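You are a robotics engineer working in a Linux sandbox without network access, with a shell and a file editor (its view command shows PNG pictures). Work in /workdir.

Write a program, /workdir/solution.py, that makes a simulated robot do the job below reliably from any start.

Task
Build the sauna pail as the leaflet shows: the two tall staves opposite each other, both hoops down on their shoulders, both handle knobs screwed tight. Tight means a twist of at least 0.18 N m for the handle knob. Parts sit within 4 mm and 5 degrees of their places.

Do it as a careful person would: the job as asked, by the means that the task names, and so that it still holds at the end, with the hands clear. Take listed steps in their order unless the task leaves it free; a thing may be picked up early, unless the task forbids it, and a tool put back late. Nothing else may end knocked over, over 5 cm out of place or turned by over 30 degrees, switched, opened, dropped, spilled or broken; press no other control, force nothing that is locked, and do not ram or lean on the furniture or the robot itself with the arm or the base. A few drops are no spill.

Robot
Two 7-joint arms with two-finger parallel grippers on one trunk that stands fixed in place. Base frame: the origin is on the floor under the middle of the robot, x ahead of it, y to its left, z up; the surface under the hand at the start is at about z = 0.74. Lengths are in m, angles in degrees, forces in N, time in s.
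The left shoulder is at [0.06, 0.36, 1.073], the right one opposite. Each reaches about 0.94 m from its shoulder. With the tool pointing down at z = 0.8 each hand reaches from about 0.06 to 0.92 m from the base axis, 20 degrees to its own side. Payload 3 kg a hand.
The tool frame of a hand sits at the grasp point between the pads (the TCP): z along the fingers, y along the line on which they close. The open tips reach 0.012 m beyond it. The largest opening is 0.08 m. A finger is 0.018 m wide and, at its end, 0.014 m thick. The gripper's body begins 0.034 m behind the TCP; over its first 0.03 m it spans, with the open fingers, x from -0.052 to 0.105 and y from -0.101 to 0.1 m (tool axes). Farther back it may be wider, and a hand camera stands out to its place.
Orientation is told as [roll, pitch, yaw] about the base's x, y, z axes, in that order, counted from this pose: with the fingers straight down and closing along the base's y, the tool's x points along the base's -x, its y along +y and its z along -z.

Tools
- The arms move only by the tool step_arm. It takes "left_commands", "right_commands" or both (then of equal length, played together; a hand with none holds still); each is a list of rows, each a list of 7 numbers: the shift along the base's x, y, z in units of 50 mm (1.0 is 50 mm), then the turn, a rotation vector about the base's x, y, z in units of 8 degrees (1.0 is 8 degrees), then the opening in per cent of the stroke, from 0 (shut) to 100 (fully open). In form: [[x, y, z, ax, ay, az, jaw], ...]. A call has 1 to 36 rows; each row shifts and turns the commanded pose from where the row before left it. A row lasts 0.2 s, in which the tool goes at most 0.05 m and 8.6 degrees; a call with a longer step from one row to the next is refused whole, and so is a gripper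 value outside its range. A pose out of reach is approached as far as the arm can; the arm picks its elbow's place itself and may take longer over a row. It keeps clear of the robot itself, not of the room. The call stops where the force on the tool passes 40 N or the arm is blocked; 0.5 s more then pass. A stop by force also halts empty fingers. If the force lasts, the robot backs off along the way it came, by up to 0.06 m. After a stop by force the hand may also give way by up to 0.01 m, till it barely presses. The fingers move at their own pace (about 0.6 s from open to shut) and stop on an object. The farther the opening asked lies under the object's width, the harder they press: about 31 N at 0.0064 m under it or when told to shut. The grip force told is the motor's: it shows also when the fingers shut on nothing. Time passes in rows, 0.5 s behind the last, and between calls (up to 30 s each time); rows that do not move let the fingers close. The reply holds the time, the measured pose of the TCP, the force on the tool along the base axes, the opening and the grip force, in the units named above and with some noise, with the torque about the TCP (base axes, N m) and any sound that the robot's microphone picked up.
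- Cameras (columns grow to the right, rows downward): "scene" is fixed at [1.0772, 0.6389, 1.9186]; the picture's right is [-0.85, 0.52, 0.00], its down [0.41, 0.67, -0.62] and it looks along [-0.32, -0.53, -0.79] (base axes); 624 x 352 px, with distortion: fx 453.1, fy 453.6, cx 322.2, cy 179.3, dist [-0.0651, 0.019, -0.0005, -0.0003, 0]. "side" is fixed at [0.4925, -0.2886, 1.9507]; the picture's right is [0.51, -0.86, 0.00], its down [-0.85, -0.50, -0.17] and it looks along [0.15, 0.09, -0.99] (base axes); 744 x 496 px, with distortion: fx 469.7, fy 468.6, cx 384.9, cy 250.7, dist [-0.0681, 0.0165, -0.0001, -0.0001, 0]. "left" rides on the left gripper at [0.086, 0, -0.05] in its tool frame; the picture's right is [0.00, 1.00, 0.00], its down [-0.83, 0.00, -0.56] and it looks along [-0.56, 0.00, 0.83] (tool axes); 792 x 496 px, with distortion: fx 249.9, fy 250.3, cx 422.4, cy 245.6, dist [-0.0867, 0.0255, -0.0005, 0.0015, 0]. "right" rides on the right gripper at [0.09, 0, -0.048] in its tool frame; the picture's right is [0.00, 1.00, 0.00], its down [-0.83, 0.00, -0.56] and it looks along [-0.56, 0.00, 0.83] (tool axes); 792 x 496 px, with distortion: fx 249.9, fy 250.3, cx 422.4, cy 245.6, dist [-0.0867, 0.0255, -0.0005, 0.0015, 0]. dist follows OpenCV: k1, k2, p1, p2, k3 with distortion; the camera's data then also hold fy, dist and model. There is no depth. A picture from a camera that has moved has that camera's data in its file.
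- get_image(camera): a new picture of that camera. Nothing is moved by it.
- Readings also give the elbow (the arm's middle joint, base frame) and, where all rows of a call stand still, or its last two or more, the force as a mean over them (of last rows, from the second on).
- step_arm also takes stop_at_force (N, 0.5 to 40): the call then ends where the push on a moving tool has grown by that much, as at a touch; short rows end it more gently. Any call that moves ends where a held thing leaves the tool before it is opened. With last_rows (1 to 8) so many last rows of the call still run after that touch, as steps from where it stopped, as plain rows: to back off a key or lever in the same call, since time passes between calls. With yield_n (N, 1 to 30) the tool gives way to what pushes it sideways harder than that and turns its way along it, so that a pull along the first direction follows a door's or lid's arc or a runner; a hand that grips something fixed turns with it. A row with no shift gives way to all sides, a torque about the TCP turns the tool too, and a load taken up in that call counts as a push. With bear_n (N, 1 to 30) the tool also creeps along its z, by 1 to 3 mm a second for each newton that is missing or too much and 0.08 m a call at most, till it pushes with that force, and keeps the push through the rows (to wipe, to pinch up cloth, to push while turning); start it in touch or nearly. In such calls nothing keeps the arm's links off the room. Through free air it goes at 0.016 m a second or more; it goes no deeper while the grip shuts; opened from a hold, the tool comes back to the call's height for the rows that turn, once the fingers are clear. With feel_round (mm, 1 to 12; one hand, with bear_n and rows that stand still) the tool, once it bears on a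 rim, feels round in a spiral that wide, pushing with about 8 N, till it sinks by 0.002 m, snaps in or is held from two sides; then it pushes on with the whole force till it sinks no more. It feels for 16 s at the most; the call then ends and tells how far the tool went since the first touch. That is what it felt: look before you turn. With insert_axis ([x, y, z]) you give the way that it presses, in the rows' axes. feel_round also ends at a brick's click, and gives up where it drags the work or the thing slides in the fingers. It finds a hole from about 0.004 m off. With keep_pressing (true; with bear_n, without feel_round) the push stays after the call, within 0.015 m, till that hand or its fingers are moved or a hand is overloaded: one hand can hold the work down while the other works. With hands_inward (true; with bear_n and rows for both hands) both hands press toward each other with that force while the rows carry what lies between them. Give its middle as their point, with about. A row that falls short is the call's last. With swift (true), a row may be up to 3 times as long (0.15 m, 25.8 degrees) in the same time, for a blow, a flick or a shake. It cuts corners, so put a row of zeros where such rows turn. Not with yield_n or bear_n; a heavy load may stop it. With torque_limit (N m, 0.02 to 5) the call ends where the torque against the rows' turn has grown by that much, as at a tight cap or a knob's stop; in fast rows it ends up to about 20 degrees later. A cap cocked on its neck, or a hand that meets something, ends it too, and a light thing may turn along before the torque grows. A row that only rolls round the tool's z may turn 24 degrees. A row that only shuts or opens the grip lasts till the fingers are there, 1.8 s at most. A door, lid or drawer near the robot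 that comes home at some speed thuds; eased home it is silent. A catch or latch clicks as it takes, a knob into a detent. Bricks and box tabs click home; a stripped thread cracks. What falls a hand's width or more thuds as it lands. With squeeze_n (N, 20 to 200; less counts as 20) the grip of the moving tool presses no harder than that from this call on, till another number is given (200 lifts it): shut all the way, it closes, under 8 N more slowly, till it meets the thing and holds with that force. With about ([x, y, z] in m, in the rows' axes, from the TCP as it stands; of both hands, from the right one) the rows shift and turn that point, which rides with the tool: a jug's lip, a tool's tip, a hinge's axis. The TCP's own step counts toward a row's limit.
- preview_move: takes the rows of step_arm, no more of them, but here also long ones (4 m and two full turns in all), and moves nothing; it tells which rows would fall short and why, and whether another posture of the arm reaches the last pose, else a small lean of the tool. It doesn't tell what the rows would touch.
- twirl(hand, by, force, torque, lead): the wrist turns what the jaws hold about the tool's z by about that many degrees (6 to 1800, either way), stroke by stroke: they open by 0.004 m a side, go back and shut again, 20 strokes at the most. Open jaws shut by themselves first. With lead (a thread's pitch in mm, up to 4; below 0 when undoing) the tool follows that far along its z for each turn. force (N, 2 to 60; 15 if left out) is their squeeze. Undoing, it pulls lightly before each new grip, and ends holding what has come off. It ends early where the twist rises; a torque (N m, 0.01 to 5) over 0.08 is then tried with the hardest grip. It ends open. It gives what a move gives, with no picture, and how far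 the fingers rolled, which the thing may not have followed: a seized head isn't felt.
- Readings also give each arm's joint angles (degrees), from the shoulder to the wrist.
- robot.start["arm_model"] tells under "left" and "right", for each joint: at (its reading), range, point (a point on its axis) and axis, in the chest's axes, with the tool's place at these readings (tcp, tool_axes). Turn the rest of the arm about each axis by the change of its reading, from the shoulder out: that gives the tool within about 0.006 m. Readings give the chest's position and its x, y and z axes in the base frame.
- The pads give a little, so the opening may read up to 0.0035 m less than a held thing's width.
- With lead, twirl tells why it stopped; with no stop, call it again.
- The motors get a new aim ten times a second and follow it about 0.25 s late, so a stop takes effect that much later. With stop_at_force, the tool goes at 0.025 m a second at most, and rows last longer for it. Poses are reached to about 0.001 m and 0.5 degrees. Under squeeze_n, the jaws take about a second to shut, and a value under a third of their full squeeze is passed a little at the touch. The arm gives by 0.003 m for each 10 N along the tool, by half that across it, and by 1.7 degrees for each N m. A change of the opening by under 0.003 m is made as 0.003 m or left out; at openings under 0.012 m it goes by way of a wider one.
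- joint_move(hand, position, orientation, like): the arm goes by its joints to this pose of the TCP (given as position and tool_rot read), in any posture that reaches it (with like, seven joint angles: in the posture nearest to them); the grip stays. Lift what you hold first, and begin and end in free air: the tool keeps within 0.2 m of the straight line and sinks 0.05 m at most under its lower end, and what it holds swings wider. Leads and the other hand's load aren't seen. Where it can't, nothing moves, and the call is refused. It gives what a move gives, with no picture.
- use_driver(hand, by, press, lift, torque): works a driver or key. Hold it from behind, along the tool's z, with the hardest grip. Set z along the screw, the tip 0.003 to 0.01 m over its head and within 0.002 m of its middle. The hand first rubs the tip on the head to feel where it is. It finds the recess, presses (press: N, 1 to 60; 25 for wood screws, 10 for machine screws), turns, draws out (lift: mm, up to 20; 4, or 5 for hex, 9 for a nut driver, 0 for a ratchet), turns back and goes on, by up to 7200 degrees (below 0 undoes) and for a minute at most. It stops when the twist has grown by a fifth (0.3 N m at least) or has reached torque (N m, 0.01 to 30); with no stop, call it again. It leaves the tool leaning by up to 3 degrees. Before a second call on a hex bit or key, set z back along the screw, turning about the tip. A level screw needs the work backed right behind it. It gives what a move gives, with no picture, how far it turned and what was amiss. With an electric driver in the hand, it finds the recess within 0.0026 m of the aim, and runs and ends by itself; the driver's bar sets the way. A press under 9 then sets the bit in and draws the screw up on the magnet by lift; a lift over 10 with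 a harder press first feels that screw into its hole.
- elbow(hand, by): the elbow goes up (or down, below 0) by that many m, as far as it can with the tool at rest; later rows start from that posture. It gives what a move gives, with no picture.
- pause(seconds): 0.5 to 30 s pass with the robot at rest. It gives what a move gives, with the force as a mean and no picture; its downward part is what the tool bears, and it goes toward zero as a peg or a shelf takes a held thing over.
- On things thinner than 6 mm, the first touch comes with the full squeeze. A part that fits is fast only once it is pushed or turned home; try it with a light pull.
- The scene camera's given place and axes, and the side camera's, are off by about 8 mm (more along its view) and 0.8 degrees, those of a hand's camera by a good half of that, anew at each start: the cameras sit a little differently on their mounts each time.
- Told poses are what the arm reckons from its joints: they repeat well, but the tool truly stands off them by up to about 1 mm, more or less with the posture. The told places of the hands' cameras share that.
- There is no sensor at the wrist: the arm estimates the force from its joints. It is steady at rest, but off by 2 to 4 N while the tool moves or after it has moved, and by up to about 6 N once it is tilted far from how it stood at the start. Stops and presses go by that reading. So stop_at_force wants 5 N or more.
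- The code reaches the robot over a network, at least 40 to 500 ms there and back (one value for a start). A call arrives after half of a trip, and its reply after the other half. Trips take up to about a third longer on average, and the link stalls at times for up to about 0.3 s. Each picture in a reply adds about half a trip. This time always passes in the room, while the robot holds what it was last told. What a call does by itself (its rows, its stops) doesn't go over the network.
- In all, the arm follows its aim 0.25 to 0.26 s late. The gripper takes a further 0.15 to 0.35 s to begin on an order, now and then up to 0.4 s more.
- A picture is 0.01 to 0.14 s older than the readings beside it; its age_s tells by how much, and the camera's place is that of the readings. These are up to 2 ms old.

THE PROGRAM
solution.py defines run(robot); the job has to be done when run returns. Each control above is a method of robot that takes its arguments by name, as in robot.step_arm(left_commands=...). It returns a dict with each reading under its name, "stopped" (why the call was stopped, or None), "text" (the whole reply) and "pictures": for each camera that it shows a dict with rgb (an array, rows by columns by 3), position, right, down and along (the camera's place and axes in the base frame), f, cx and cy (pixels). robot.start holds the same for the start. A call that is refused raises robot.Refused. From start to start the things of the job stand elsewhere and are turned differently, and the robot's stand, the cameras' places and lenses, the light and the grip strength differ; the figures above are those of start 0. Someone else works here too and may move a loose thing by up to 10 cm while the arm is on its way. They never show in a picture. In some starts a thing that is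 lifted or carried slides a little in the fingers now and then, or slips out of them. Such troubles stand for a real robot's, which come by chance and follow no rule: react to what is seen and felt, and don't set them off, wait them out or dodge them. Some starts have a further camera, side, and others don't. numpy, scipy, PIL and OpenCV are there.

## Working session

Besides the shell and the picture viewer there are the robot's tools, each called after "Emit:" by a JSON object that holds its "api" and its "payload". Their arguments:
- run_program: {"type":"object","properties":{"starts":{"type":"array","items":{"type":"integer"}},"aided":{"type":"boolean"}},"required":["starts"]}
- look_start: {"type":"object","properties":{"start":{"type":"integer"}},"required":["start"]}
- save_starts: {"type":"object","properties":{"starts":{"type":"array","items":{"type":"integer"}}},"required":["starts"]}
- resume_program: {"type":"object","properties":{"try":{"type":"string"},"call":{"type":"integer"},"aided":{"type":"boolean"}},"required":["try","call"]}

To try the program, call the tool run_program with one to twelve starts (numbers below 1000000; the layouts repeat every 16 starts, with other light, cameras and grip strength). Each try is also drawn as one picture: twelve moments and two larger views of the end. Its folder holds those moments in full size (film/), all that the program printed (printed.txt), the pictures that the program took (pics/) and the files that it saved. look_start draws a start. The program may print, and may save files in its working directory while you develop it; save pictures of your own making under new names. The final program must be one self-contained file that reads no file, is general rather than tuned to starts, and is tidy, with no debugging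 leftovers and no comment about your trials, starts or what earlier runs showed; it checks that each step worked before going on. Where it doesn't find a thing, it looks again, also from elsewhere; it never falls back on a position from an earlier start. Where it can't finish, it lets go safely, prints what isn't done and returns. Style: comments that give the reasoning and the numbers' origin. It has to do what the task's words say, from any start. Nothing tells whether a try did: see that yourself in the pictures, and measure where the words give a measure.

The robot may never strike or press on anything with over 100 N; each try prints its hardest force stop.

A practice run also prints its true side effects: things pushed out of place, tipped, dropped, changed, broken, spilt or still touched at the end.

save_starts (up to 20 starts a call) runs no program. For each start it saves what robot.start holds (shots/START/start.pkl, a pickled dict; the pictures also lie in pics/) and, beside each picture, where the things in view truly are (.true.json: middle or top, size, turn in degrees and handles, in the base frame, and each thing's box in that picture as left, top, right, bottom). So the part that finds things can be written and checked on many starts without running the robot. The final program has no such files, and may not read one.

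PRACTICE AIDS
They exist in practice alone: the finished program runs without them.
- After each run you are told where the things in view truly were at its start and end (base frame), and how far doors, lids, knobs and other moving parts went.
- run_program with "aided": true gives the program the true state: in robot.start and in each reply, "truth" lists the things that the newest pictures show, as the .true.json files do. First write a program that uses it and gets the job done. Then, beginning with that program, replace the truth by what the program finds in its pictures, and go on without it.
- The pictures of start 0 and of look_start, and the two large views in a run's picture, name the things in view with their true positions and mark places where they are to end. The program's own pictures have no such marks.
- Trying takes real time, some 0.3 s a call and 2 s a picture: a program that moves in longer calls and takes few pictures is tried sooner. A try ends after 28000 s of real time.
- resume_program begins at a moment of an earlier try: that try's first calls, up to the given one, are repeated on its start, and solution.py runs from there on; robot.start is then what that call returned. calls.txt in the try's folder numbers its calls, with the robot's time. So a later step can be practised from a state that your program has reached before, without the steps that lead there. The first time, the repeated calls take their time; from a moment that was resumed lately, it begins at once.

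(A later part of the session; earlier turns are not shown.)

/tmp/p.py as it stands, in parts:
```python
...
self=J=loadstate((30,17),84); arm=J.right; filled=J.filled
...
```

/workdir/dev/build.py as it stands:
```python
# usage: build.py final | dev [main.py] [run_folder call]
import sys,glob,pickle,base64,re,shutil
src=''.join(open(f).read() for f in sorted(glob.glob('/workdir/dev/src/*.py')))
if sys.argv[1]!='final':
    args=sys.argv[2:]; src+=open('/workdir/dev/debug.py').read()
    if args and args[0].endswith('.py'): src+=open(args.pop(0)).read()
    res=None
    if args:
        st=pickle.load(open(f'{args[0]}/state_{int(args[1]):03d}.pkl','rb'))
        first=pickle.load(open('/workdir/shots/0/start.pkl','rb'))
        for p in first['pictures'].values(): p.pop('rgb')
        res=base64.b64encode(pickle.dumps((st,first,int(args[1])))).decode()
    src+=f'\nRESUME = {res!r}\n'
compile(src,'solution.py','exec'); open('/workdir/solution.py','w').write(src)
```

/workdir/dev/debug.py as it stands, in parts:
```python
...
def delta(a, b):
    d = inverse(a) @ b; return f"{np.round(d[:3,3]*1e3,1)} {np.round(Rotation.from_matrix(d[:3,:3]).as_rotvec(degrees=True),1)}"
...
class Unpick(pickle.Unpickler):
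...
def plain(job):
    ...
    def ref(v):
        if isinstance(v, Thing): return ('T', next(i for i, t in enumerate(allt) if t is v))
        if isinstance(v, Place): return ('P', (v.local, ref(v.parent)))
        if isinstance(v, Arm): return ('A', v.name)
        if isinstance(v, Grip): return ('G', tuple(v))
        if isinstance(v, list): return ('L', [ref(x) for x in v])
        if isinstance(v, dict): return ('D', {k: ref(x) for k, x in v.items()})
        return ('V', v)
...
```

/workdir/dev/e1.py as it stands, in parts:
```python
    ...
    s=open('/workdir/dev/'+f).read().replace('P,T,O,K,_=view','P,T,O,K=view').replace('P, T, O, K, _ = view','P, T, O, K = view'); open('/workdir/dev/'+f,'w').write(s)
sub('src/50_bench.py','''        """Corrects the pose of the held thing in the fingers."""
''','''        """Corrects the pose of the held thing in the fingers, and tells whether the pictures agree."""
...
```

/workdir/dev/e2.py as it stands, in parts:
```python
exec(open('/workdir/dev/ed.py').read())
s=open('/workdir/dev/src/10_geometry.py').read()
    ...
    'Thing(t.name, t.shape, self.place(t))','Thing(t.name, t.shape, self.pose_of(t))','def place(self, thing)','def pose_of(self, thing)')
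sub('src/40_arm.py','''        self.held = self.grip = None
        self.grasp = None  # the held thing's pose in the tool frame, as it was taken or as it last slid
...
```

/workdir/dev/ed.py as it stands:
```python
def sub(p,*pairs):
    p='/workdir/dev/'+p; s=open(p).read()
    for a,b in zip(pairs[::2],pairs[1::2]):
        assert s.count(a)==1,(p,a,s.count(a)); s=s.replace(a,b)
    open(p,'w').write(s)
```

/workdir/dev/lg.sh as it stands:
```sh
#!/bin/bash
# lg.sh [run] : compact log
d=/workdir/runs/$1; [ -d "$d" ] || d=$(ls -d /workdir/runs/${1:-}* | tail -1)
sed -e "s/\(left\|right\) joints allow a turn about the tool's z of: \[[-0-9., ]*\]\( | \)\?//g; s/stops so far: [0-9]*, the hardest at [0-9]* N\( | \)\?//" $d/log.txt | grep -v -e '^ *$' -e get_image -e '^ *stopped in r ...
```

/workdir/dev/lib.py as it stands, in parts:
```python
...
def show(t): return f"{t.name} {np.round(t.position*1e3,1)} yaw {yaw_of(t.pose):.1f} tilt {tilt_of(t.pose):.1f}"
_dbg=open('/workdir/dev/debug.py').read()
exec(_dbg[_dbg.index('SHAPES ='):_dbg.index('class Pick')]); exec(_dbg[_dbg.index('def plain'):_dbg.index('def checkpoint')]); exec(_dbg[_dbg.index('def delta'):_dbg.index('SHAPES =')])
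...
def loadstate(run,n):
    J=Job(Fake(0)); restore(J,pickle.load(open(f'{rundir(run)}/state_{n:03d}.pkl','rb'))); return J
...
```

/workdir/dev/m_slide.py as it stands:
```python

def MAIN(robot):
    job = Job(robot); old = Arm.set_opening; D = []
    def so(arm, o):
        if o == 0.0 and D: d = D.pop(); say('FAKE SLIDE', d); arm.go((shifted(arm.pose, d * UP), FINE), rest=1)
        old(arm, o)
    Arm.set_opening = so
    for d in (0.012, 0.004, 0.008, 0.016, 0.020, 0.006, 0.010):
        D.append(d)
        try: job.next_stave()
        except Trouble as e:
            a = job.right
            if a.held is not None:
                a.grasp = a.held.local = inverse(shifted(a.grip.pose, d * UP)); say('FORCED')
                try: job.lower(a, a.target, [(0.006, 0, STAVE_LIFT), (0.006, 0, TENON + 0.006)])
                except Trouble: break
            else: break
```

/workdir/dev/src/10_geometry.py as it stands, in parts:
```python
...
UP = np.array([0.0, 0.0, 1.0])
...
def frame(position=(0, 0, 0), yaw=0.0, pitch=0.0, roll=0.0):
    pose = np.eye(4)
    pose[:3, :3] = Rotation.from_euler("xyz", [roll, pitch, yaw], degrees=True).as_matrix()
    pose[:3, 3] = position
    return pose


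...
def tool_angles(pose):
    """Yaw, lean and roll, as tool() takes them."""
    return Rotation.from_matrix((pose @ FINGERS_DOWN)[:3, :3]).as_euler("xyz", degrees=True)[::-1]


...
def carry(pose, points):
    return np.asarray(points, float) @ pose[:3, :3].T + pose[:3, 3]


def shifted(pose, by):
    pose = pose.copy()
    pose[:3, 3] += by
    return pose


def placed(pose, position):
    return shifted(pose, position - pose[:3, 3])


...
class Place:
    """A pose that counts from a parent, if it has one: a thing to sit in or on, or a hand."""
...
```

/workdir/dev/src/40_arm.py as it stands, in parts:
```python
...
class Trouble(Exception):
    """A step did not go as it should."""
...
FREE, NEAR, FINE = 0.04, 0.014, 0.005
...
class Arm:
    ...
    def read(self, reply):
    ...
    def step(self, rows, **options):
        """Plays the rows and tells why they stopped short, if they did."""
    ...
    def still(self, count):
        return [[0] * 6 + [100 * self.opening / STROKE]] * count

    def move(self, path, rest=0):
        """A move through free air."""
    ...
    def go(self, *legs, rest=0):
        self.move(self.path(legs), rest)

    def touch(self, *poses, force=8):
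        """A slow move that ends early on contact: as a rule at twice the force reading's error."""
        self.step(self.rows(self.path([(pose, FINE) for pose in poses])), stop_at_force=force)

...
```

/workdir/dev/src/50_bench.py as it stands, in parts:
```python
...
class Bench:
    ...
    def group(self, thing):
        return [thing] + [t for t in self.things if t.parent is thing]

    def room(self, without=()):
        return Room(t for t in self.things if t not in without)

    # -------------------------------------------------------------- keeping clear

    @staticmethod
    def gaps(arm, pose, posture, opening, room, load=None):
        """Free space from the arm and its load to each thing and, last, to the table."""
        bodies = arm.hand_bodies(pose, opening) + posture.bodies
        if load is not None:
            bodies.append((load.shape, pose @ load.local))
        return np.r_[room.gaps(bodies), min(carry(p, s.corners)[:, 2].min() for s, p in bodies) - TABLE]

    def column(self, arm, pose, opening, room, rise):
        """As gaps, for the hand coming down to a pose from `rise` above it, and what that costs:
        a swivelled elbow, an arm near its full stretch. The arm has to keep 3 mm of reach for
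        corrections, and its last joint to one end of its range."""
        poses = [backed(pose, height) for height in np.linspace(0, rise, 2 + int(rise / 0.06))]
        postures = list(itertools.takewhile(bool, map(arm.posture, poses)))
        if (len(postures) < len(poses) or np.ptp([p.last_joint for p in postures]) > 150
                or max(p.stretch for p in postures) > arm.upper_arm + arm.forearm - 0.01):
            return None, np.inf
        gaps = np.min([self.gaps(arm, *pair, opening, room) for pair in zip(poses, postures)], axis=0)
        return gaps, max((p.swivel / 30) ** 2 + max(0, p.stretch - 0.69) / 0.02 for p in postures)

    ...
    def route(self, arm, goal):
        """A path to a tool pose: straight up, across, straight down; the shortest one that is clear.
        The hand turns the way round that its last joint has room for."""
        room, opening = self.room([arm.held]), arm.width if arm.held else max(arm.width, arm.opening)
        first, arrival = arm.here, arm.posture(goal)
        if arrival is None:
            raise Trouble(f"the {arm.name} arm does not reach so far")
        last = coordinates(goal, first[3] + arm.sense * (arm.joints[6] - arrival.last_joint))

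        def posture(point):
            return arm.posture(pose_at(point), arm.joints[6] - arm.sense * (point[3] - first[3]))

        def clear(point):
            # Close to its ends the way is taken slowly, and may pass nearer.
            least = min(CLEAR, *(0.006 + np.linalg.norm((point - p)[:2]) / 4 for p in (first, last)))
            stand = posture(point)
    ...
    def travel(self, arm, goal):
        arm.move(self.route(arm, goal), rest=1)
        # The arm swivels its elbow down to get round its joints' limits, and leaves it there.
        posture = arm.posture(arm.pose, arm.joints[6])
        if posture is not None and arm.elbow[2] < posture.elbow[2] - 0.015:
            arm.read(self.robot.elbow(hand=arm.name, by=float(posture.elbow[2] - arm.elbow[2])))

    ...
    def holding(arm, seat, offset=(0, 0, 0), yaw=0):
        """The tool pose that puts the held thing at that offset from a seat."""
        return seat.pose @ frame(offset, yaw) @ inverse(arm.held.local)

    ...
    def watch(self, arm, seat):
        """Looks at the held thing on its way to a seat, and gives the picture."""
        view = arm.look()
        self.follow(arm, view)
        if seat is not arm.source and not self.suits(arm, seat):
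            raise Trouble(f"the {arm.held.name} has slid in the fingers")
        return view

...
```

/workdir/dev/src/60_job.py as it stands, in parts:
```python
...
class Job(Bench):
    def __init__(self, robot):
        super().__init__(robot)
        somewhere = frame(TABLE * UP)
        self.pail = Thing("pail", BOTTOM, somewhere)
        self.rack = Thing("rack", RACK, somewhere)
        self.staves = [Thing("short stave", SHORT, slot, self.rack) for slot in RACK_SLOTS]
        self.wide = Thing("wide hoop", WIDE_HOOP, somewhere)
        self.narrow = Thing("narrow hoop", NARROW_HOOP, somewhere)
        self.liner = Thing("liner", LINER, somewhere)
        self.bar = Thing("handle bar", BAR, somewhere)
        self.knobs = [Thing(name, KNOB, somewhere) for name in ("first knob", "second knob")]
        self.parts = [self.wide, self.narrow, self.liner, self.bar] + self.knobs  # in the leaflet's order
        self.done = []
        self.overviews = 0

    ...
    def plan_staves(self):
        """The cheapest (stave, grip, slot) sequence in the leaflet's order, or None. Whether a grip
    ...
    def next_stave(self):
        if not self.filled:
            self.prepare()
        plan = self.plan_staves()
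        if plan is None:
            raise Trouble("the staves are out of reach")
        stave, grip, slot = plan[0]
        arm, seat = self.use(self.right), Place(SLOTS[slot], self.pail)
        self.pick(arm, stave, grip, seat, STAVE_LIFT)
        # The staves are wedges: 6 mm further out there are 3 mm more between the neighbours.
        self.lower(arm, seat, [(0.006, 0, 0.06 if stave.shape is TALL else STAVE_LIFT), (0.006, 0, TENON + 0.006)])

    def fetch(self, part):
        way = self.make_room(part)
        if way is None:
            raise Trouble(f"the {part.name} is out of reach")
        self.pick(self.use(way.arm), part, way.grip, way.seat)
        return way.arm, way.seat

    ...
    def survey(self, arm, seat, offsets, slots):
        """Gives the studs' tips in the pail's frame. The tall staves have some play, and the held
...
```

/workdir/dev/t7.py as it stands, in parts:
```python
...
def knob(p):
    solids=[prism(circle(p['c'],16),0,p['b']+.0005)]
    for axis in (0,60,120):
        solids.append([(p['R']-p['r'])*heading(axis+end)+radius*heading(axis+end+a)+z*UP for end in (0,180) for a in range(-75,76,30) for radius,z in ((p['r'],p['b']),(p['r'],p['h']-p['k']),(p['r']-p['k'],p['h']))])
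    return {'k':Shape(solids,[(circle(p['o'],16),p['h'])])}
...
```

```bash
cd /workdir && python - <<'EOF'
exec(open('/workdir/dev/ed.py').read())
sub('src/40_arm.py','''    @staticmethod
    def hand_bodies(pose, opening):''','''    def postures(self, poses):
        """A posture for each pose, all with the last joint at the same end of its range, or None."""
        free = list(itertools.takewhile(bool, map(self.posture, poses)))
        if len(free) < len(poses):
            return None
        joints = [posture.last_joint for posture in free]
        if np.ptp(joints) < 150:
            return free
        ends = [[self.posture(pose, end) for pose in poses] for end in (min(joints), max(joints))]
        return min(filter(all, ends), key=lambda postures: max(p.swivel for p in postures), default=None)

    @staticmethod
    def hand_bodies(pose, opening):''')
sub('src/50_bench.py','''        postures = list(itertools.takewhile(bool, map(arm.posture, poses)))
        if (len(postures) < len(poses) or np.ptp([p.last_joint for p in postures]) > 150
                or max(p.stretch for p in postures) > arm.upper_arm + arm.forearm - 0.01):
''','''        postures = arm.postures(poses)
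        if postures is None or max(p.stretch for p in postures) > arm.upper_arm + arm.forearm - 0.01:
''','''The arm has to keep 3 mm of reach for
        corrections, and its last joint to one end of its range."""''','''It has to keep 3 mm of reach for corrections."""''',
'''first, arrival = arm.here, arm.posture(goal)''','''first, arrival = arm.here, arm.postures([goal, shifted(goal, 0.11 * UP)]) or arm.postures([goal])''',
'''(arm.joints[6] - arrival.last_joint))''','''(arm.joints[6] - arrival[0].last_joint))''')
sub('src/60_job.py','''        plan = self.plan_staves()
        if plan is None:
            raise Trouble("the staves are out of reach")
        stave, grip, slot = plan[0]
''','''        # The places change a little with each look; a plan that has held so far still holds then.
        self.plan = self.plan_staves() or [move for move in self.plan if move[0].parent is self.rack]
        if not self.plan:
            raise Trouble("the staves are out of reach")
        stave, grip, slot = self.plan[0]
''','''        self.done = []
''','''        self.done, self.plan = [], []
''')
sub('debug.py',"        if isinstance(v, list): return ('L', [ref(x) for x in v])","        if isinstance(v, list) or type(v) is tuple: return ('L', [ref(x) for x in v])")
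EOF
python - <<'EOF'
exec(open('/workdir/dev/lib.py').read())
def say(*a): pass
for n in (42,84,97):
    J=loadstate((30,17),n); t=time.time(); p=J.plan_staves(); print(n,time.time()-t,sorted(J.filled),p and [(k,np.round(tool_angles(g.pose)[:2]).tolist()) for s,g,k in p])
EOF
python dev/build.py dev dev/m_slide.py runs/030_start17 84
```

```text
42 0.9036905765533447 [6] [(0, [-90.0, -40.0]), (7, [-90.0, -30.0]), (8, [-90.0, -14.0]), (9, [-90.0, 0.0]), (10, [-90.0, 0.0]), (11, [90.0, -30.0]), (1, [-90.0, -30.0]), (2, [90.0, 0.0]), (3, [-90.0, 0.0]), (4, [-90.0, 0.0]), (5, [90.0, -30.0])]
84 0.5573821067810059 [0, 1, 2, 6] [(3, [-90.0, 0.0]), (4, [-90.0, 0.0]), (5, [90.0, -30.0]), (7, [-90.0, -30.0]), (8, [-90.0, -14.0]), (9, [-90.0, 0.0]), (10, [-90.0, 0.0]), (11, [90.0, -30.0])]
97 0.4355933666229248 [0, 1, 2, 3, 6] [(4, [-90.0, 0.0]), (5, [90.0, -30.0]), (7, [-90.0, -30.0]), (8, [-90.0, -14.0]), (9, [-90.0, 0.0]), (10, [-90.0, 0.0]), (11, [90.0, -30.0])]
```

Emit:
{"api": "resume_program", "payload": {"try": "030_start17", "call": 84}}

```text
start 17: the program ran to its end; ended at 381 s after 64 calls; force stops 0; side effects: none; picture: runs/032_start17/film.png
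truly, at the start (base frame, m): pail bottom middle [0.726, -0.207, 0.754], turned -79.0 degrees; tall handle stave middle [0.619, 0.243, 0.866], turned 93.0 degrees; short stave middle [0.569, -0.026, 0.819], turned 93.0 degrees; short stave middle [0.566, 0.027, 0.819], turned 93.0 degrees; short stave middle [0.562, 0.08, 0.819], turned 93.0 degrees; short stave middle [0.559, 0.133, 0.819], turned 93.0 degrees; short stave middle [0.556, 0.186, 0.819], turned 93.0 degrees; tall handle stave middle [0.622, 0.19, 0.866], turned 93.0 degrees; short stave middle [0.553, 0.239, 0.819], turned 93.0 degrees; short stave middle [0.635, -0.022, 0.819], turned 93.0 degrees; short stave middle [0.631, 0.031, 0.819], turned 93.0 degrees; short stave middle [0.628, 0.084, 0.819], turned 93.0 degrees; short stave middle [0.625, 0.137, 0.819], turned 93.0 degrees; wide hoop middle [0.866, 0.105, 0.752], turned -55.0 degrees; narrow hoop middle [0.81, -0.45, 0.747], turned -90.0 degrees; pail liner middle [0.631, -0.617, 0.809], turned -85.0 degrees
truly, at the end (base frame, m): pail bottom middle [0.726, -0.207, 0.754], turned -79.0 degrees; tall handle stave middle [0.79, -0.152, 0.867], turned -49.0 degrees; short stave middle [0.644, -0.223, 0.82], turned 101.0 degrees; short stave middle [0.753, -0.128, 0.82], turned -19.0 degrees; short stave middle [0.647, -0.18, 0.82], turned 71.0 degrees; short stave middle [0.671, -0.144, 0.82], turned 42.0 degrees; short stave middle [0.557, 0.186, 0.819], turned 93.0 degrees; tall handle stave middle [0.663, -0.263, 0.867], turned 131.0 degrees; short stave middle [0.7, -0.287, 0.82], turned 161.0 degrees; short stave middle [0.635, -0.022, 0.819], turned 93.0 degrees; short stave middle [0.71, -0.125, 0.82], turned 11.0 degrees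; short stave middle [0.629, 0.084, 0.819], turned 93.0 degrees; short stave middle [0.702, 0.143, 0.759], turned 105.0 degrees; wide hoop middle [0.866, 0.105, 0.752], turned -55.0 degrees; narrow hoop middle [0.81, -0.45, 0.747], turned -90.0 degrees; pail liner middle [0.631, -0.617, 0.809], turned -85.0 degrees
148 the short stave is not in the fingers
calls 148 clock 381.4 cpu 12
```

```bash
cd /workdir; dev/lg.sh 032_start17 | grep -v -e arrived -e 'track ' -e STATE | cut -c1-170
```

```text
 > PICK right short stave [565.8 132.6 767.5] yaw -176.8 tilt 0.2 [-90. 0. 0.] [0.001 0. 0.111]
#85 t=226.8 right rows=22 p=[0.5657, 0.1324, 0.9281] r=[0.3, 0.1, 93.2] F=[0.2, -2.1, -1.7] w=0.036 g=0.1
#87 t=229.7 right rows=9 p=[0.5639, 0.1329, 0.8783] r=[-0.2, 0.0, 93.2] F=[0.0, -2.2, 0.5] w=0.036 g=0.0
 > FAKE SLIDE 0.012
#88 t=231.6 right rows=6 p=[0.5638, 0.1328, 0.891] r=[-0.2, 0.0, 93.2] F=[0.1, -1.6, -1.1] w=0.036 g=0.1
#89 t=233.2 right rows=2 p=[0.5638, 0.1328, 0.8908] r=[-0.2, 0.0, 93.2] F=[0.2, -1.4, -1.5] w=0.0112 g=26.0
#90 t=236.7 right rows=14 p=[0.5645, 0.1335, 1.0438] r=[-0.2, 0.0, 93.3] F=[0.1, -1.4, -2.0] w=0.0112 g=25.8
 > follow short stave ok 0.97 n=38 [484 8] SLID in hand [0.4 -0.4 -11.4] [-0.3 0. -0.2]
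#92 t=242.1 right rows=17 p=[0.6712, -0.143, 1.0566] r=[0.6, 0.1, 41.7] F=[0.4, -1.2, -0.5] w=0.0112 g=25.9
 > follow short stave ok 0.96 n=56 [612 16] in hand [0.2 -0.5 -11.9] [-0.4 0.1 -0.]
#94 t=249.7 right rows=32 touch p=[0.6702, -0.1436, 0.9163] r=[0.5, 0.0, 40.6] F=[0.3, -1.7, -1.0] w=0.0112 g=26.0
 > follow short stave ok 0.97 n=48 [379 4] in hand [0.1 -0.5 -12.] [-0.5 0.2 -0.2]
 > excess short stave 25.2 of 26 [6.1 0.2 25.1] [-0.1 -0.1 -0.7]
#96 t=253.3 right rows=12 touch p=[0.6752, -0.1473, 0.8914] r=[0.6, 0.1, 41.6] F=[-2.4, -2.2, 5.6] w=0.0112 g=26.2
 > follow short stave ok 0.99 n=48 [127 9] in hand [0.5 -0.4 -11.3] [-0.5 -0.8 -0.4]
 > excess short stave 1.6 of -3 [-0.1 1. 1.1] [1. -0.1 0.2]
#98 t=255.6 right rows=2 p=[0.6751, -0.1474, 0.8914] r=[0.6, 0.1, 41.6] F=[-0.7, -1.5, -0.2] w=0.0364 g=0.0
 > PICK right short stave [568.2 79.5 767.6] yaw -176.8 tilt 0.1 [-90. 0. 0.] [0.001 0. 0.111]
#99 t=259.9 right rows=15 p=[0.5676, 0.0791, 0.9244] r=[-0.4, 0.1, 92.9] F=[0.4, -2.4, -1.0] w=0.0364 g=0.1
#101 t=262.8 right rows=9 p=[0.5668, 0.0804, 0.8787] r=[0.0, -0.3, 93.4] F=[0.0, -1.6, 0.1] w=0.0364 g=0.0
 > FAKE SLIDE 0.004
#102 t=264.0 right rows=3 p=[0.5666, 0.0804, 0.8826] r=[0.0, -0.3, 93.4] F=[0.1, -1.4, -0.6] w=0.0364 g=0.0
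#103 t=265.6 right rows=2 p=[0.5665, 0.0805, 0.8828] r=[0.1, -0.3, 93.4] F=[-0.2, -1.4, -0.4] w=0.0115 g=26.0
#104 t=269.2 right rows=15 p=[0.5678, 0.0794, 1.0432] r=[0.3, 0.0, 93.4] F=[-0.4, -1.3, -1.9] w=0.0115 g=26.0
 > follow short stave ok 0.83 n=37 [542 47] in hand [0.5 -0.5 -0.5] [-0.9 0.1 -0.2]
#106 t=272.4 right rows=10 p=[0.6446, -0.1796, 1.0449] r=[0.6, 0.4, 71.3] F=[-0.1, -1.3, -1.1] w=0.0115 g=26.4
 > follow short stave ok 0.94 n=49 [766 27] in hand [-0.1 -0.5 -2.1] [-1.1 -0.4 -0.3]
#108 t=280.0 right rows=32 touch p=[0.6453, -0.1802, 0.9067] r=[0.9, -0.5, 71.3] F=[0.6, -2.2, -0.5] w=0.0115 g=25.9
 > follow short stave ok 0.99 n=45 [552 6] in hand [-0.4 -0.6 -3.7] [-1.1 -0.1 0.]
 > excess short stave 23.9 of 26 [5.9 0.3 23.8] [-0.3 0.2 0.3]
#110 t=283.5 right rows=12 touch p=[0.652, -0.1811, 0.8834] r=[1.0, -0.5, 70.9] F=[-2.1, -2.5, 6.5] w=0.0115 g=25.9
 > follow short stave ok 0.95 n=40 [128 4] in hand [-0.6 -0.4 -3.2] [-0.9 0.1 -0.3]
 > excess short stave 1.1 of -3 [-0.6 -1. 0.9] [-0.4 -0.1 -0.5]
#112 t=285.9 right rows=2 p=[0.652, -0.181, 0.8835] r=[0.9, -0.5, 70.8] F=[-0.4, -1.2, -0.1] w=0.0364 g=0.0
 > PICK right short stave [574.4 -26.3 767.6] yaw -176.8 tilt 0.1 [90. -30. -0.] [0.001 -0.005 0.111]
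#113 t=294.5 right rows=35 p=[0.5729, -0.0216, 0.9247] r=[0.3, -30.1, -86.7] F=[-0.3, -0.7, -0.8] w=0.0364 g=0.1
#115 t=297.3 right rows=9 p=[0.574, -0.023, 0.8781] r=[-0.2, -29.8, -86.5] F=[0.1, -1.0, -0.8] w=0.0364 g=0.0
 > FAKE SLIDE 0.008
#116 t=299.0 right rows=5 p=[0.5738, -0.0228, 0.8863] r=[-0.2, -29.7, -86.5] F=[0.1, -0.2, -1.7] w=0.0364 g=0.1
#117 t=300.5 right rows=2 p=[0.5737, -0.0229, 0.8863] r=[-0.4, -29.8, -86.5] F=[-0.6, -0.4, -1.8] w=0.0115 g=26.2
#118 t=304.2 right rows=15 p=[0.5747, -0.0223, 1.043] r=[-0.2, -29.7, -86.5] F=[0.4, -0.8, -1.6] w=0.0112 g=26.2
 > follow short stave ok 0.97 n=64 [747 33] SLID in hand [-3.4 -0.2 -7.4] [0.8 -0.3 -0.2]
#120 t=308.1 right rows=9 p=[0.64, -0.2204, 1.053] r=[-0.5, -30.3, -78.6] F=[-0.1, -0.3, -1.1] w=0.0112 g=25.6
#121 t=309.6 elbow right rows=0 {'by': 0.03498198399707664} p=[0.6402, -0.2208, 1.0526] r=[-0.5, -30.3, -78.6] F=[-0.9, -0.6, -0.9] w=0.0112 g=26.2
 > follow short stave ok 0.92 n=42 [863 16] in hand [-3.2 -0.1 -7.6] [0.9 -0.5 -0.3]
#123 t=317.1 right rows=32 touch p=[0.6405, -0.2194, 0.9124] r=[-1.4, -30.3, -78.7] F=[0.3, -1.6, -0.8] w=0.0112 g=25.6
 > follow short stave ok 0.99 n=34 [496 11] in hand [-3.6 -0.2 -7.3] [1. -0.1 -0.4]
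 > excess short stave 24.7 of 26 [6.8 -0.1 24.6] [0.2 -0. -0.1]
#125 t=320.6 right rows=12 touch p=[0.6472, -0.2186, 0.8877] r=[-1.4, -30.3, -78.8] F=[-0.9, -1.5, 5.0] w=0.0112 g=26.1
 > follow short stave ok 1.00 n=15 [89 5] in hand [-3.5 -0.4 -8.1] [0.8 0.4 -0.3]
 > excess short stave -0.3 of -3 [0.3 1.4 -0.6] [0.7 -0.3 -0.3]
#127 t=323.0 right rows=2 p=[0.6471, -0.2186, 0.8877] r=[-1.4, -30.3, -78.7] F=[-0.5, -0.7, -0.8] w=0.0364 g=0.0
 > PICK right short stave [559.1 237.4 766.8] yaw -176.6 tilt 0.2 [-90. -30. 0.] [0.001 0.005 0.111]
#128 t=330.7 right rows=33 p=[0.5592, 0.2334, 0.9248] r=[0.6, -29.9, 93.4] F=[0.3, -2.0, -0.5] w=0.0364 g=0.0
#129 t=332.3 elbow right rows=0 {'by': 0.03517277054713719} p=[0.5592, 0.2334, 0.9248] r=[0.5, -29.9, 93.6] F=[-0.4, -2.6, -0.8] w=0.0364 g=0.0
#131 t=335.2 right rows=9 p=[0.558, 0.2342, 0.88] r=[0.0, -30.3, 93.3] F=[-0.8, -1.5, -0.6] w=0.0364 g=0.0
 > FAKE SLIDE 0.016
#132 t=337.3 right rows=7 p=[0.558, 0.2342, 0.8956] r=[0.0, -30.2, 93.2] F=[-0.3, -1.9, -2.5] w=0.0364 g=0.1
#133 t=338.8 right rows=2 p=[0.558, 0.2342, 0.8956] r=[0.1, -30.2, 93.2] F=[-0.6, -2.0, -2.6] w=0.0112 g=26.0
#134 t=342.3 right rows=14 p=[0.5592, 0.2328, 1.0433] r=[0.0, -30.3, 93.3] F=[-0.1, -1.0, -2.5] w=0.0112 g=25.9
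 > follow short stave ok 0.98 n=42 [1035 9] SLID in hand [-8.1 -0.6 -14.3] [-1. -0.4 0.2]
#136 t=351.2 right rows=30 p=[0.7026, -0.2898, 1.0623] r=[0.7, -30.5, 160.5] F=[1.4, -2.5, -3.1] w=0.0112 g=25.9
 > follow short stave ok 0.91 n=31 [866 28] in hand [-8.1 -0.9 -14.5] [-1.4 -0.3 0.3]
#138 t=358.7 right rows=32 touch p=[0.7026, -0.2908, 0.9208] r=[1.5, -30.2, 160.6] F=[1.2, -2.3, -1.5] w=0.0112 g=26.1
 > follow short stave ok 1.00 n=37 [627 9] in hand [-8.5 -0.9 -14.4] [-1.4 -0. 0.5]
 > excess short stave 23.7 of 26 [6.5 -0.2 23.6] [-0.1 -0. 0.1]
#140 t=362.2 right rows=12 touch p=[0.7049, -0.2847, 0.8963] r=[1.5, -30.2, 160.5] F=[-0.1, -3.5, 2.2] w=0.0108 g=26.4
 > follow short stave ok 0.96 n=32 [163 4] in hand [-7.9 -0.8 -14.6] [-1.5 0.1 0.4]
 > excess short stave 0.1 of -3 [-0.7 -1. -0.1] [-0.3 -0.1 -0.2]
#142 t=364.4 right rows=2 p=[0.7048, -0.2847, 0.8963] r=[1.5, -30.1, 160.6] F=[0.8, -3.4, -1.2] w=0.036 g=0.1
 > PICK right short stave [631.4 136.8 767.4] yaw -176.8 tilt 0.2 [-90. -14. 0.] [0.001 0. 0.111]
#143 t=373.3 right rows=34 p=[0.6315, 0.1364, 0.9254] r=[-0.1, -14.2, 93.3] F=[0.2, -0.9, 1.1] w=0.036 g=0.1
#145 t=376.2 right rows=9 p=[0.63, 0.1363, 0.88] r=[-0.1, -14.2, 92.8] F=[-0.1, -1.7, 0.7] w=0.036 g=0.2
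 > FAKE SLIDE 0.02
#146 t=378.4 right rows=8 p=[0.6298, 0.1361, 0.9003] r=[-0.1, -14.2, 92.8] F=[-2.0, -1.4, -1.0] w=0.036 g=0.0
#147 t=379.9 right rows=2 p=[0.6296, 0.136, 0.9005] r=[0.1, -14.2, 92.7] F=[-2.7, -1.4, -0.1] w=0.0101 g=26.0
#148 t=381.4 right rows=14 p=[0.6302, 0.1363, 0.9498] r=[-0.2, -14.3, 92.8] F=[-0.4, -1.9, -0.5] w=0.0 g=20.5 stop=row 5: the held thing left the tool
 > TROUBLE the short stave is not in the fingers
```

```bash
cd /workdir && dev/lg.sh 030_start17 | awk '/STATE 285/{p=1} p' | grep -e '>' -e twirl | grep -v -e arrived | cut -c1-190 | head -90; for s in 14 16 18 20 23; do echo == $s; dev/lg.sh 030_start$s | grep -e 'knob touch' -e 'STATE.*knob' | cut -c1-70; done
```

```text
 > STATE 285 set_knob first knob
 > PICK right first knob [663.5 -364.9 739.8] yaw -7.5 tilt 0.0 [60. 0. 0.] [0. 0. 0.015]
 > track first knob ok 1.00 n=59 moved [0.1 -0.5 0.5] [0. -0. 0.2] -> first knob [663.6 -365.4 740.3] yaw -7.3 tilt 0.0
 > follow first knob ok 0.98 n=33 in hand [-0.8 -0.5 -0.2] [0.1 0.4 -0.]
 > follow first knob ok 0.99 n=32 in hand [-0.8 -0.5 -0.2] [-0. 0.3 -0.]
 > follow first knob ok 0.99 n=32 in hand [-0.9 -0.5 -0.1] [0. 0.4 -0.]
 > track pail ok 0.93 n=345 moved [0.4 0.1 -0.5] [0.1 0.1 0.4] -> pail [727.7 -207.7 739.8] yaw 41.5 tilt 0.1
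 > track tall stave ok 0.93 n=42 moved [0. 0.2 -0.3] [0.2 0.4 -0.2] -> tall stave [787.4 -155.1 767.1] yaw 41.5 tilt 0.6
 > follow first knob ok 0.94 n=27 in hand [-0.7 -0.5 -0.2] [0. 0.3 -0.]
 > knob touch [-4.4 3. 1.3] [0.2 -0.1 0.1]
 > follow first knob ok 0.94 n=27 in hand [-0.7 -0.5 -0.2] [0.2 0.4 -0.]
 > knob touch [1.1 0.5 1.6] [0.1 -0.3 0.2]
 > follow first knob ok 0.91 n=25 in hand [-0.5 -0.5 -0.3] [-0.1 0.3 -0.]
 > knob touch [-0.5 0.6 1.4] [0.2 -0.1 -0.3]
 > follow first knob ok 0.93 n=26 in hand [-0.5 -0.4 -0.2] [-0.1 0.4 -0.]
 > knob touch [1.6 -0.1 1.4] [0.1 -0.2 0.1]
 > follow first knob ok 0.94 n=25 in hand [-0.7 -0.4 -0.2] [-0.1 0.2 -0.]
 > knob touch [-0.5 0.7 1.5] [0.6 -0. 0.1]
 > follow first knob ok 0.95 n=26 in hand [-0.6 -0.4 -0.2] [-0. 0.3 -0.]
 > knob touch [0.8 2.1 1.3] [-0.1 -0.1 0.2]
 > follow first knob ok 0.94 n=26 in hand [-0.5 -0.4 -0.2] [0. 0.2 -0.]
 > knob touch [1.1 -0.5 1.4] [0.2 -0.3 -0.2]
 > TROUBLE the first knob won't go on its stud
 > STATE 331 put_back 
 > follow first knob ok 0.92 n=34 in hand [-0.7 -0.5 -0.1] [0. -0.1 -0.]
 > STATE 335 set_knob first knob
 > PICK right first knob [663.6 -365.4 740.3] yaw -7.3 tilt 0.0 [60. 0. 0.] [0. 0. 0.015]
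 > track first knob ok 1.00 n=58 moved [1.2 0.3 0.] [-0. 0. 0.1] -> first knob [664.8 -365.2 740.4] yaw -7.2 tilt 0.0
 > follow first knob ok 0.98 n=32 in hand [-0.9 -0.5 -0.2] [-0.2 -0. -0.]
 > follow first knob ok 0.99 n=32 in hand [-1. -0.5 -0.1] [-0.1 -0.1 -0.]
 > follow first knob ok 0.99 n=32 in hand [-1. -0.5 -0.1] [-0. -0.1 -0.]
 > track pail ok 0.88 n=365 moved [-0.2 -0.4 0.3] [-0.1 -0.1 0.1] -> pail [727.8 -208.2 740.1] yaw 41.6 tilt 0.1
 > track tall stave ok 0.94 n=42 moved [0. -0.1 0.3] [0. -0.3 0.1] -> tall stave [787.4 -155.4 767.8] yaw 41.8 tilt 0.3
 > follow first knob ok 0.96 n=26 in hand [-0.6 -0.5 -0.3] [-0.1 0.2 -0.]
 > knob touch [-5.4 3.7 0.5] [-0. 0. 0.2]
 > follow first knob ok 0.96 n=27 in hand [-1. -0.5 -0.] [0.1 0.1 -0.]
 > knob touch [0.9 0.4 0.9] [0.2 0. 0.2]
 > follow first knob ok 0.92 n=25 in hand [-0.7 -0.4 -0.2] [-0.1 0.2 -0.]
 > knob touch [-0.4 0.4 -2.4] [0.1 -0.2 0.2]
#361 t=937.4 twirl right rows=0 {'by': 1800, 'force': 15, 'torque': 0.12, 'lead': 1.0} p=[0.7875, -0.1575, 0.9954] r=[-0.4, 0.3, -98.3] F=[1.1, -1.3, -0.9] w=0.0457 g=0.2
#362 t=1006.1 twirl right rows=0 {'by': 1800, 'force': 15, 'torque': 0.12, 'lead': 1.0} p=[0.7889, -0.1564, 0.992] r=[0.2, 0.6, -88.9] F=[-0.1, 1.1, -1.5] w=0.0461 g=0.1
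#363 t=1042.8 twirl right rows=0 {'by': 1800, 'force': 15, 'torque': 0.12, 'lead': 1.0} p=[0.7871, -0.1563, 0.9913] r=[-0.4, -0.7, 98.2] F=[-0.5, -1.8, -0.9] w=0.0472 g=0.1 stop=the twist at
 > track pail FAILED 0.60 n=238 moved [0. 0. 0.] [0. 0. 0.] -> pail [727.8 -208.2 740.1] yaw 41.6 tilt 0.1
 > track pail FAILED 0.60 n=238 moved [0. 0. 0.] [0. 0. 0.] -> pail [727.8 -208.2 740.1] yaw 41.6 tilt 0.1
 > search False 0.60 n=238 pail [727.8 -208.2 740.1] yaw 41.6 tilt 0.1
 > search True 0.89 n=309 pail [728.3 -208.3 739.8] yaw 41.3 tilt 0.1
 > TROUBLE the pail is not where it was
 > STATE 368 set_knob first knob
#371 t=1078.5 twirl right rows=0 {'by': 1800, 'force': 15, 'torque': 0.12, 'lead': 1.0} p=[0.7881, -0.1547, 0.998] r=[0.1, 0.0, 99.7] F=[0.4, -1.5, -0.7] w=0.0454 g=0.0 stop=the twist at the
 > track pail FAILED 0.61 n=251 moved [0. 0. 0.] [0. -0. 0.] -> pail [728.3 -208.3 739.8] yaw 41.3 tilt 0.1
 > track pail FAILED 0.61 n=251 moved [0. 0. 0.] [-0. 0. -0.] -> pail [728.3 -208.3 739.8] yaw 41.3 tilt 0.1
 > search False 0.61 n=251 pail [728.3 -208.3 739.8] yaw 41.3 tilt 0.1
 > search True 0.90 n=318 pail [728.3 -208.4 740.1] yaw 41.4 tilt 0.2
 > TROUBLE the pail is not where it was
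 > STATE 376 set_knob first knob
#379 t=1112.9 twirl right rows=0 {'by': 1800, 'force': 15, 'torque': 0.12, 'lead': 1.0} p=[0.7884, -0.1548, 0.9991] r=[0.0, -0.1, 100.1] F=[0.0, -0.4, -1.9] w=0.0454 g=0.1 stop=the twist at 
 > track pail FAILED 0.64 n=253 moved [0. 0. 0.] [0. 0. 0.] -> pail [728.3 -208.4 740.1] yaw 41.4 tilt 0.2
 > track pail FAILED 0.64 n=253 moved [0. 0. 0.] [0. 0. 0.] -> pail [728.3 -208.4 740.1] yaw 41.4 tilt 0.2
 > search False 0.64 n=253 pail [728.3 -208.4 740.1] yaw 41.4 tilt 0.2
 > search True 0.91 n=304 pail [728.7 -208.5 740.] yaw 41.3 tilt 0.3
 > TROUBLE the pail is not where it was
 > STATE 384 set_knob first knob
#387 t=1147.7 twirl right rows=0 {'by': 1800, 'force': 15, 'torque': 0.12, 'lead': 1.0} p=[0.7878, -0.1542, 0.9988] r=[0.0, 0.0, 99.4] F=[1.3, -1.0, -1.8] w=0.0454 g=0.2 stop=the twist at th
 > track pail FAILED 0.62 n=246 moved [0. 0. 0.] [0. 0. 0.] -> pail [728.7 -208.5 740.] yaw 41.3 tilt 0.3
 > track pail FAILED 0.62 n=246 moved [0. 0. 0.] [0. 0. 0.] -> pail [728.7 -208.5 740.] yaw 41.3 tilt 0.3
 > search False 0.62 n=246 pail [728.7 -208.5 740.] yaw 41.3 tilt 0.3
 > search True 0.93 n=316 pail [729. -208.5 739.9] yaw 41.2 tilt 0.3
 > TROUBLE the pail is not where it was
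 > TROUBLE the pail is not where it was
 > GAVE UP the pail is not where it was confirm:953 < find_knob:1513 < set_knob:1536 < attempt:1604
 > STATE 392 finish 
 > STATE 395 end
== 14
 > STATE 302 set_knob first knob
 > knob touch [-4.9 2.9 0.7] [0.2 -0.3 -0.2]
 > knob touch [-0.3 0.7 -2.1] [-0.1 -0. -0.1]
 > STATE 328 tighten first knob
 > STATE 340 set_knob second knob
 > knob touch [0.7 -6.3 0.7] [-0.3 -0. 0.2]
 > knob touch [1.1 -0.4 -2.4] [-0. -0.2 0.1]
 > STATE 367 tighten second knob
== 16
 > STATE 304 set_knob first knob
 > knob touch [-4.5 3.2 1.3] [0.2 -0.3 -0.3]
 > knob touch [0.5 0.3 -1.6] [0.3 -0.3 0.2]
 > STATE 332 set_knob first knob
 > STATE 340 set_knob first knob
 > STATE 348 set_knob first knob
 > STATE 356 set_knob first knob
== 18
 > STATE 333 set_knob first knob
 > STATE 342 set_knob first knob
 > knob touch [5.4 2.8 0.3] [-0.1 -0. -0.]
 > knob touch [0.2 -0.4 -2.1] [0.1 -0.1 -0.]
 > STATE 368 tighten first knob
 > STATE 384 set_knob second knob
 > knob touch [-0.1 -6.2 0.1] [0.3 -0.3 0.1]
 > knob touch [0.3 -0.7 0.2] [-0.5 -0.3 0.1]
 > knob touch [0.8 0.4 -3.] [-0.3 -0.2 0.1]
 > STATE 416 tighten second knob
== 20
 > STATE 310 set_knob first knob
 > knob touch [0.9 6.2 1.] [-0.2 -0.2 -0.1]
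 > knob touch [0.9 -0.3 0.7] [0.2 -0.5 -0.]
 > knob touch [0.1 -0. 1.] [0.2 -0.3 -0.]
 > knob touch [2.3 -0.4 0.9] [0.1 -0.2 -0.]
 > knob touch [-1.6 0.4 -2.1] [-0.2 0.1 -0.]
 > STATE 353 set_knob first knob
 > STATE 361 set_knob first knob
 > STATE 369 set_knob first knob
 > STATE 377 set_knob first knob
== 23
 > STATE 312 set_knob first knob
 > knob touch [-0. 5.8 0.4] [0.2 -0.2 -0.5]
 > knob touch [0.5 0.7 -2.7] [-0.3 0.1 0.1]
 > STATE 340 set_knob first knob
 > STATE 348 set_knob first knob
 > STATE 354 tighten first knob
 > STATE 369 set_knob second knob
 > knob touch [-5.3 -3.4 0.7] [-0. 0.2 -0.1]
 > knob touch [0.4 -0.3 0.7] [-0.4 0.3 -0.1]
 > knob touch [0.6 -0.7 0.4] [0.2 -0.1 0.4]
 > knob touch [1.2 -0.6 0.4] [-0. 0.2 -0.1]
 > knob touch [-0.9 -0.7 0.5] [-0.4 -0.3 0.2]
 > knob touch [-0.1 1.1 0.4] [0.2 -0.1 -0.3]
 > knob touch [0.2 -1.5 0.5] [-0. -0.1 0.2]
 > STATE 419 set_knob second knob
 > knob touch [0.3 5.4 0.3] [0.3 0.2 0.3]
 > knob touch [-0.1 -0.3 0.3] [0. 0.3 -0.1]
 > knob touch [-0.8 -0.1 0.2] [0. -0. 0.4]
 > knob touch [1. 0. 0.5] [0.1 0.5 -0.2]
 > knob touch [-1.7 -0.2 0.3] [-0.1 -0.2 0.3]
 > knob touch [-0.7 1.1 -2.5] [0. -0.1 -0.2]
 > STATE 465 tighten second knob
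```

```bash
cd /workdir && cat > dev/m_feel.py <<'EOF'

def MAIN(robot):
    self = job = Job(robot); knob = job.knobs[0]; slot = 0
    arm, seat = self.fetch(knob)
    turn = tool_angles(arm.grip.pose)[0]
    seat = Place(seat.local @ frame(yaw=-turn), self.pail)
    tip, = self.survey(arm, seat, [carry(frame(yaw=turn), (-0.015, side, 0.02)) for side in (0.035, -0.035)], [slot])
    seat = Place(placed(seat.local, tip), self.pail)
    self.travel(arm, self.holding(arm, seat, (0, 0, 0.008)))
    for x, y, w in [(0.006, 0, 0), (0, 0, 3), (0.002, 0, 3), (-0.002, 0, 3), (0, 0.002, 3), (0, -0.002, 3), (0.002, 0.002, 4), (-0.002, -0.002, 4), (-0.002, 0.002, 5), (0.002, -0.002, 5)]:
        self.watch(arm, seat)
        arm.go((self.holding(arm, seat, (x, y, 0.004)), FINE), rest=1)
        arm.touch(*(self.holding(arm, seat, (x, y, z)) for z in (0.003, -0.006)))
        arm.step(arm.still(4), bear_n=6)
        say('knob touch', delta(seat.pose, knob.pose))
        if w:
            arm.step(arm.still(2), bear_n=8, feel_round=w)
            say('knob felt', delta(seat.pose, knob.pose))
        arm.go((shifted(arm.pose, 0.008 * UP), FINE), rest=1)
EOF
python dev/build.py dev dev/m_feel.py runs/030_start17 285
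```

```text
(no output)
```

Emit:
{"api": "resume_program", "payload": {"try": "030_start17", "call": 285}}

```text
start 17: the program ran to its end; ended at 987 s after 70 calls; force stops 0; side effects: pail knob1 is still touched; picture: runs/033_start17/film.png
truly, at the start (base frame, m): pail bottom middle [0.726, -0.207, 0.754], turned -79.0 degrees; tall handle stave middle [0.619, 0.243, 0.866], turned 93.0 degrees; short stave middle [0.569, -0.026, 0.819], turned 93.0 degrees; short stave middle [0.566, 0.027, 0.819], turned 93.0 degrees; short stave middle [0.562, 0.08, 0.819], turned 93.0 degrees; short stave middle [0.559, 0.133, 0.819], turned 93.0 degrees; short stave middle [0.556, 0.186, 0.819], turned 93.0 degrees; tall handle stave middle [0.622, 0.19, 0.866], turned 93.0 degrees; short stave middle [0.553, 0.239, 0.819], turned 93.0 degrees; short stave middle [0.635, -0.022, 0.819], turned 93.0 degrees; short stave middle [0.631, 0.031, 0.819], turned 93.0 degrees; short stave middle [0.628, 0.084, 0.819], turned 93.0 degrees; short stave middle [0.625, 0.137, 0.819], turned 93.0 degrees; wide hoop middle [0.866, 0.105, 0.752], turned -55.0 degrees; narrow hoop middle [0.81, -0.45, 0.747], turned -90.0 degrees; pail liner middle [0.631, -0.617, 0.809], turned -85.0 degrees
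truly, at the end (base frame, m): pail bottom middle [0.727, -0.208, 0.754], turned -79.0 degrees; tall handle stave middle [0.789, -0.152, 0.869], turned -49.0 degrees; short stave middle [0.645, -0.223, 0.82], turned 101.0 degrees; short stave middle [0.754, -0.128, 0.821], turned -19.0 degrees; short stave middle [0.673, -0.144, 0.82], turned 40.0 degrees; short stave middle [0.648, -0.18, 0.82], turned 71.0 degrees; short stave middle [0.782, -0.271, 0.82], turned -139.0 degrees; tall handle stave middle [0.662, -0.263, 0.867], turned 131.0 degrees; short stave middle [0.699, -0.287, 0.82], turned 160.0 degrees; short stave middle [0.81, -0.192, 0.821], turned -79.0 degrees; short stave middle [0.711, -0.125, 0.82], turned 10.0 degrees; short stave middle [0.806, -0.236, 0.821], turned -109.0 degrees; short stave middle [0.743, -0.29, 0.82], turned -169.0 degrees; wide hoop middle [0.726, -0.208, 0.811], turned -48.0 degrees; narrow hoop middle [0.726, -0.208, 0.866], turned 133.0 degrees; pail liner middle [0.727, -0.207, 0.837], turned -45.0 degrees
calls 355 clock 986.9 cpu 12
```

```bash
cd /workdir && dev/lg.sh | grep -A3 -e 'knob touch' | grep -v '^--' | cut -c1-420
```

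```text
sed: can't read /workdir/runs//log.txt: No such file or directory
```

```bash
cd /workdir; ls runs | tail -3; dev/lg.sh 033_start17 | grep -A3 -e 'knob touch' | grep -v '^--' | cut -c1-420
```

```text
031_start17
032_start17
033_start17
 > knob touch [6.2 0.2 1.] [0.2 -0. -0.2]
#301 t=770.8 right rows=5 p=[0.7951, -0.1582, 1.0053] r=[0.0, 0.2, 41.3] F=[0.5, -0.7, -1.7] w=0.0295 g=26.2
 > follow first knob ok 0.95 n=27 in hand [-0.2 -0.4 0.5] [-0. 0.1 -0.]
#303 t=772.8 right rows=5 p=[0.7891, -0.1553, 1.0036] r=[0.0, 0.2, 41.3] F=[1.0, -0.8, -0.7] w=0.0295 g=25.9
 > knob touch [-0.3 0.8 -2.] [0. -0.2 -0.2]
#306 t=793.1 right rows=2 {'bear_n': 8, 'feel_round': 3} p=[0.7886, -0.1526, 0.9977] r=[-0.3, 0.0, 41.0] F=[0.8, -2.7, 8.0] w=0.0295 g=25.4
 the right tool went since the first touch: [-0.0002, 0.0028, -0.0005]
 > knob felt [-1.4 3. -2.4] [-0.1 -0.4 -0.5]
 > knob touch [2.4 0.1 -2.1] [0.3 0.2 0.]
#312 t=817.0 right rows=2 {'bear_n': 8, 'feel_round': 3} p=[0.7889, -0.156, 0.9976] r=[-0.1, -0.2, 40.9] F=[-0.4, -1.6, 6.9] w=0.0295 g=26.3
 the right tool went since the first touch: [-0.0024, 0.0011, -0.0003]
 > knob felt [0.1 0.3 -2.2] [0.1 -0.4 -0.6]
 > knob touch [-1.6 0.7 -2.2] [-0.1 -0. -0.1]
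#318 t=840.9 right rows=2 {'bear_n': 8, 'feel_round': 3} p=[0.7877, -0.1521, 0.9977] r=[-0.3, 0.5, 40.4] F=[0.7, -2.4, 5.0] w=0.0295 g=25.6
 the right tool went since the first touch: [0.0003, 0.0028, 0.0002]
 > knob felt [-2.4 3.2 -2.] [-0.3 -0.2 -1.1]
 > knob touch [0.6 2.6 -2.] [0.2 -0. -0.1]
#324 t=864.3 right rows=2 {'bear_n': 8, 'feel_round': 3} p=[0.7902, -0.1516, 0.9977] r=[-0.2, 0.2, 41.0] F=[0.0, -2.9, 4.8] w=0.0295 g=25.9
 the right tool went since the first touch: [0.0, 0.0025, 0.0]
 > knob felt [-0.1 4.6 -2.1] [-0.1 -0.6 -0.5]
 > knob touch [-0.1 -1.6 -2.3] [0.3 -0.1 -0.]
#330 t=888.5 right rows=2 {'bear_n': 8, 'feel_round': 3} p=[0.7906, -0.1575, 0.9976] r=[0.4, -0.1, 40.7] F=[-1.2, 0.4, 5.7] w=0.0295 g=26.6
 the right tool went since the first touch: [0.0025, 0.0006, 0.0001]
 > knob felt [2.1 -0.4 -2.3] [0.2 0.2 -0.8]
 > knob touch [1.9 2.6 -1.8] [0.2 -0. -0.2]
#336 t=912.5 right rows=2 {'bear_n': 8, 'feel_round': 4} p=[0.7921, -0.1531, 0.9976] r=[-0.3, 0.4, 40.6] F=[-1.6, -2.2, 5.0] w=0.0292 g=26.4
 the right tool went since the first touch: [0.0006, 0.0012, -0.0001]
 > knob felt [2. 3.6 -2.1] [-0. -0.1 -0.9]
 > knob touch [-2.2 -2.2 -2.2] [0.4 -0.1 -0.]
#342 t=936.6 right rows=2 {'bear_n': 8, 'feel_round': 4} p=[0.7857, -0.1572, 0.9977] r=[-0.1, -0.5, 41.1] F=[1.2, -1.9, 3.5] w=0.0288 g=26.2
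 the right tool went since the first touch: [-0.0003, 0.0004, 0.0]
 > knob felt [-2.5 -1.9 -2.2] [0.3 -0.3 -0.4]
 > knob touch [-1.5 2.2 -2.4] [0. 0.2 -0.4]
#348 t=961.1 right rows=2 {'bear_n': 8, 'feel_round': 5} p=[0.7856, -0.1582, 0.9974] r=[0.0, -0.3, 41.2] F=[0.5, 0.0, 5.0] w=0.0288 g=26.4
 the right tool went since the first touch: [-0.0025, -0.0046, -0.0001]
 > knob felt [-2.4 -2.9 -2.6] [0.4 -0.2 -0.3]
 > knob touch [2.3 -2.3 -2.1] [0.3 0. -0.3]
#354 t=985.2 right rows=2 {'bear_n': 8, 'feel_round': 5} p=[0.7862, -0.1567, 0.9975] r=[-1.1, 0.0, 41.2] F=[1.3, -3.8, 7.1] w=0.0288 g=26.1
 the right tool went since the first touch: [-0.0043, 0.0022, -0.0006]
 > knob felt [-2.3 -1.8 -2.4] [-0.3 -1.1 -0.3]
```

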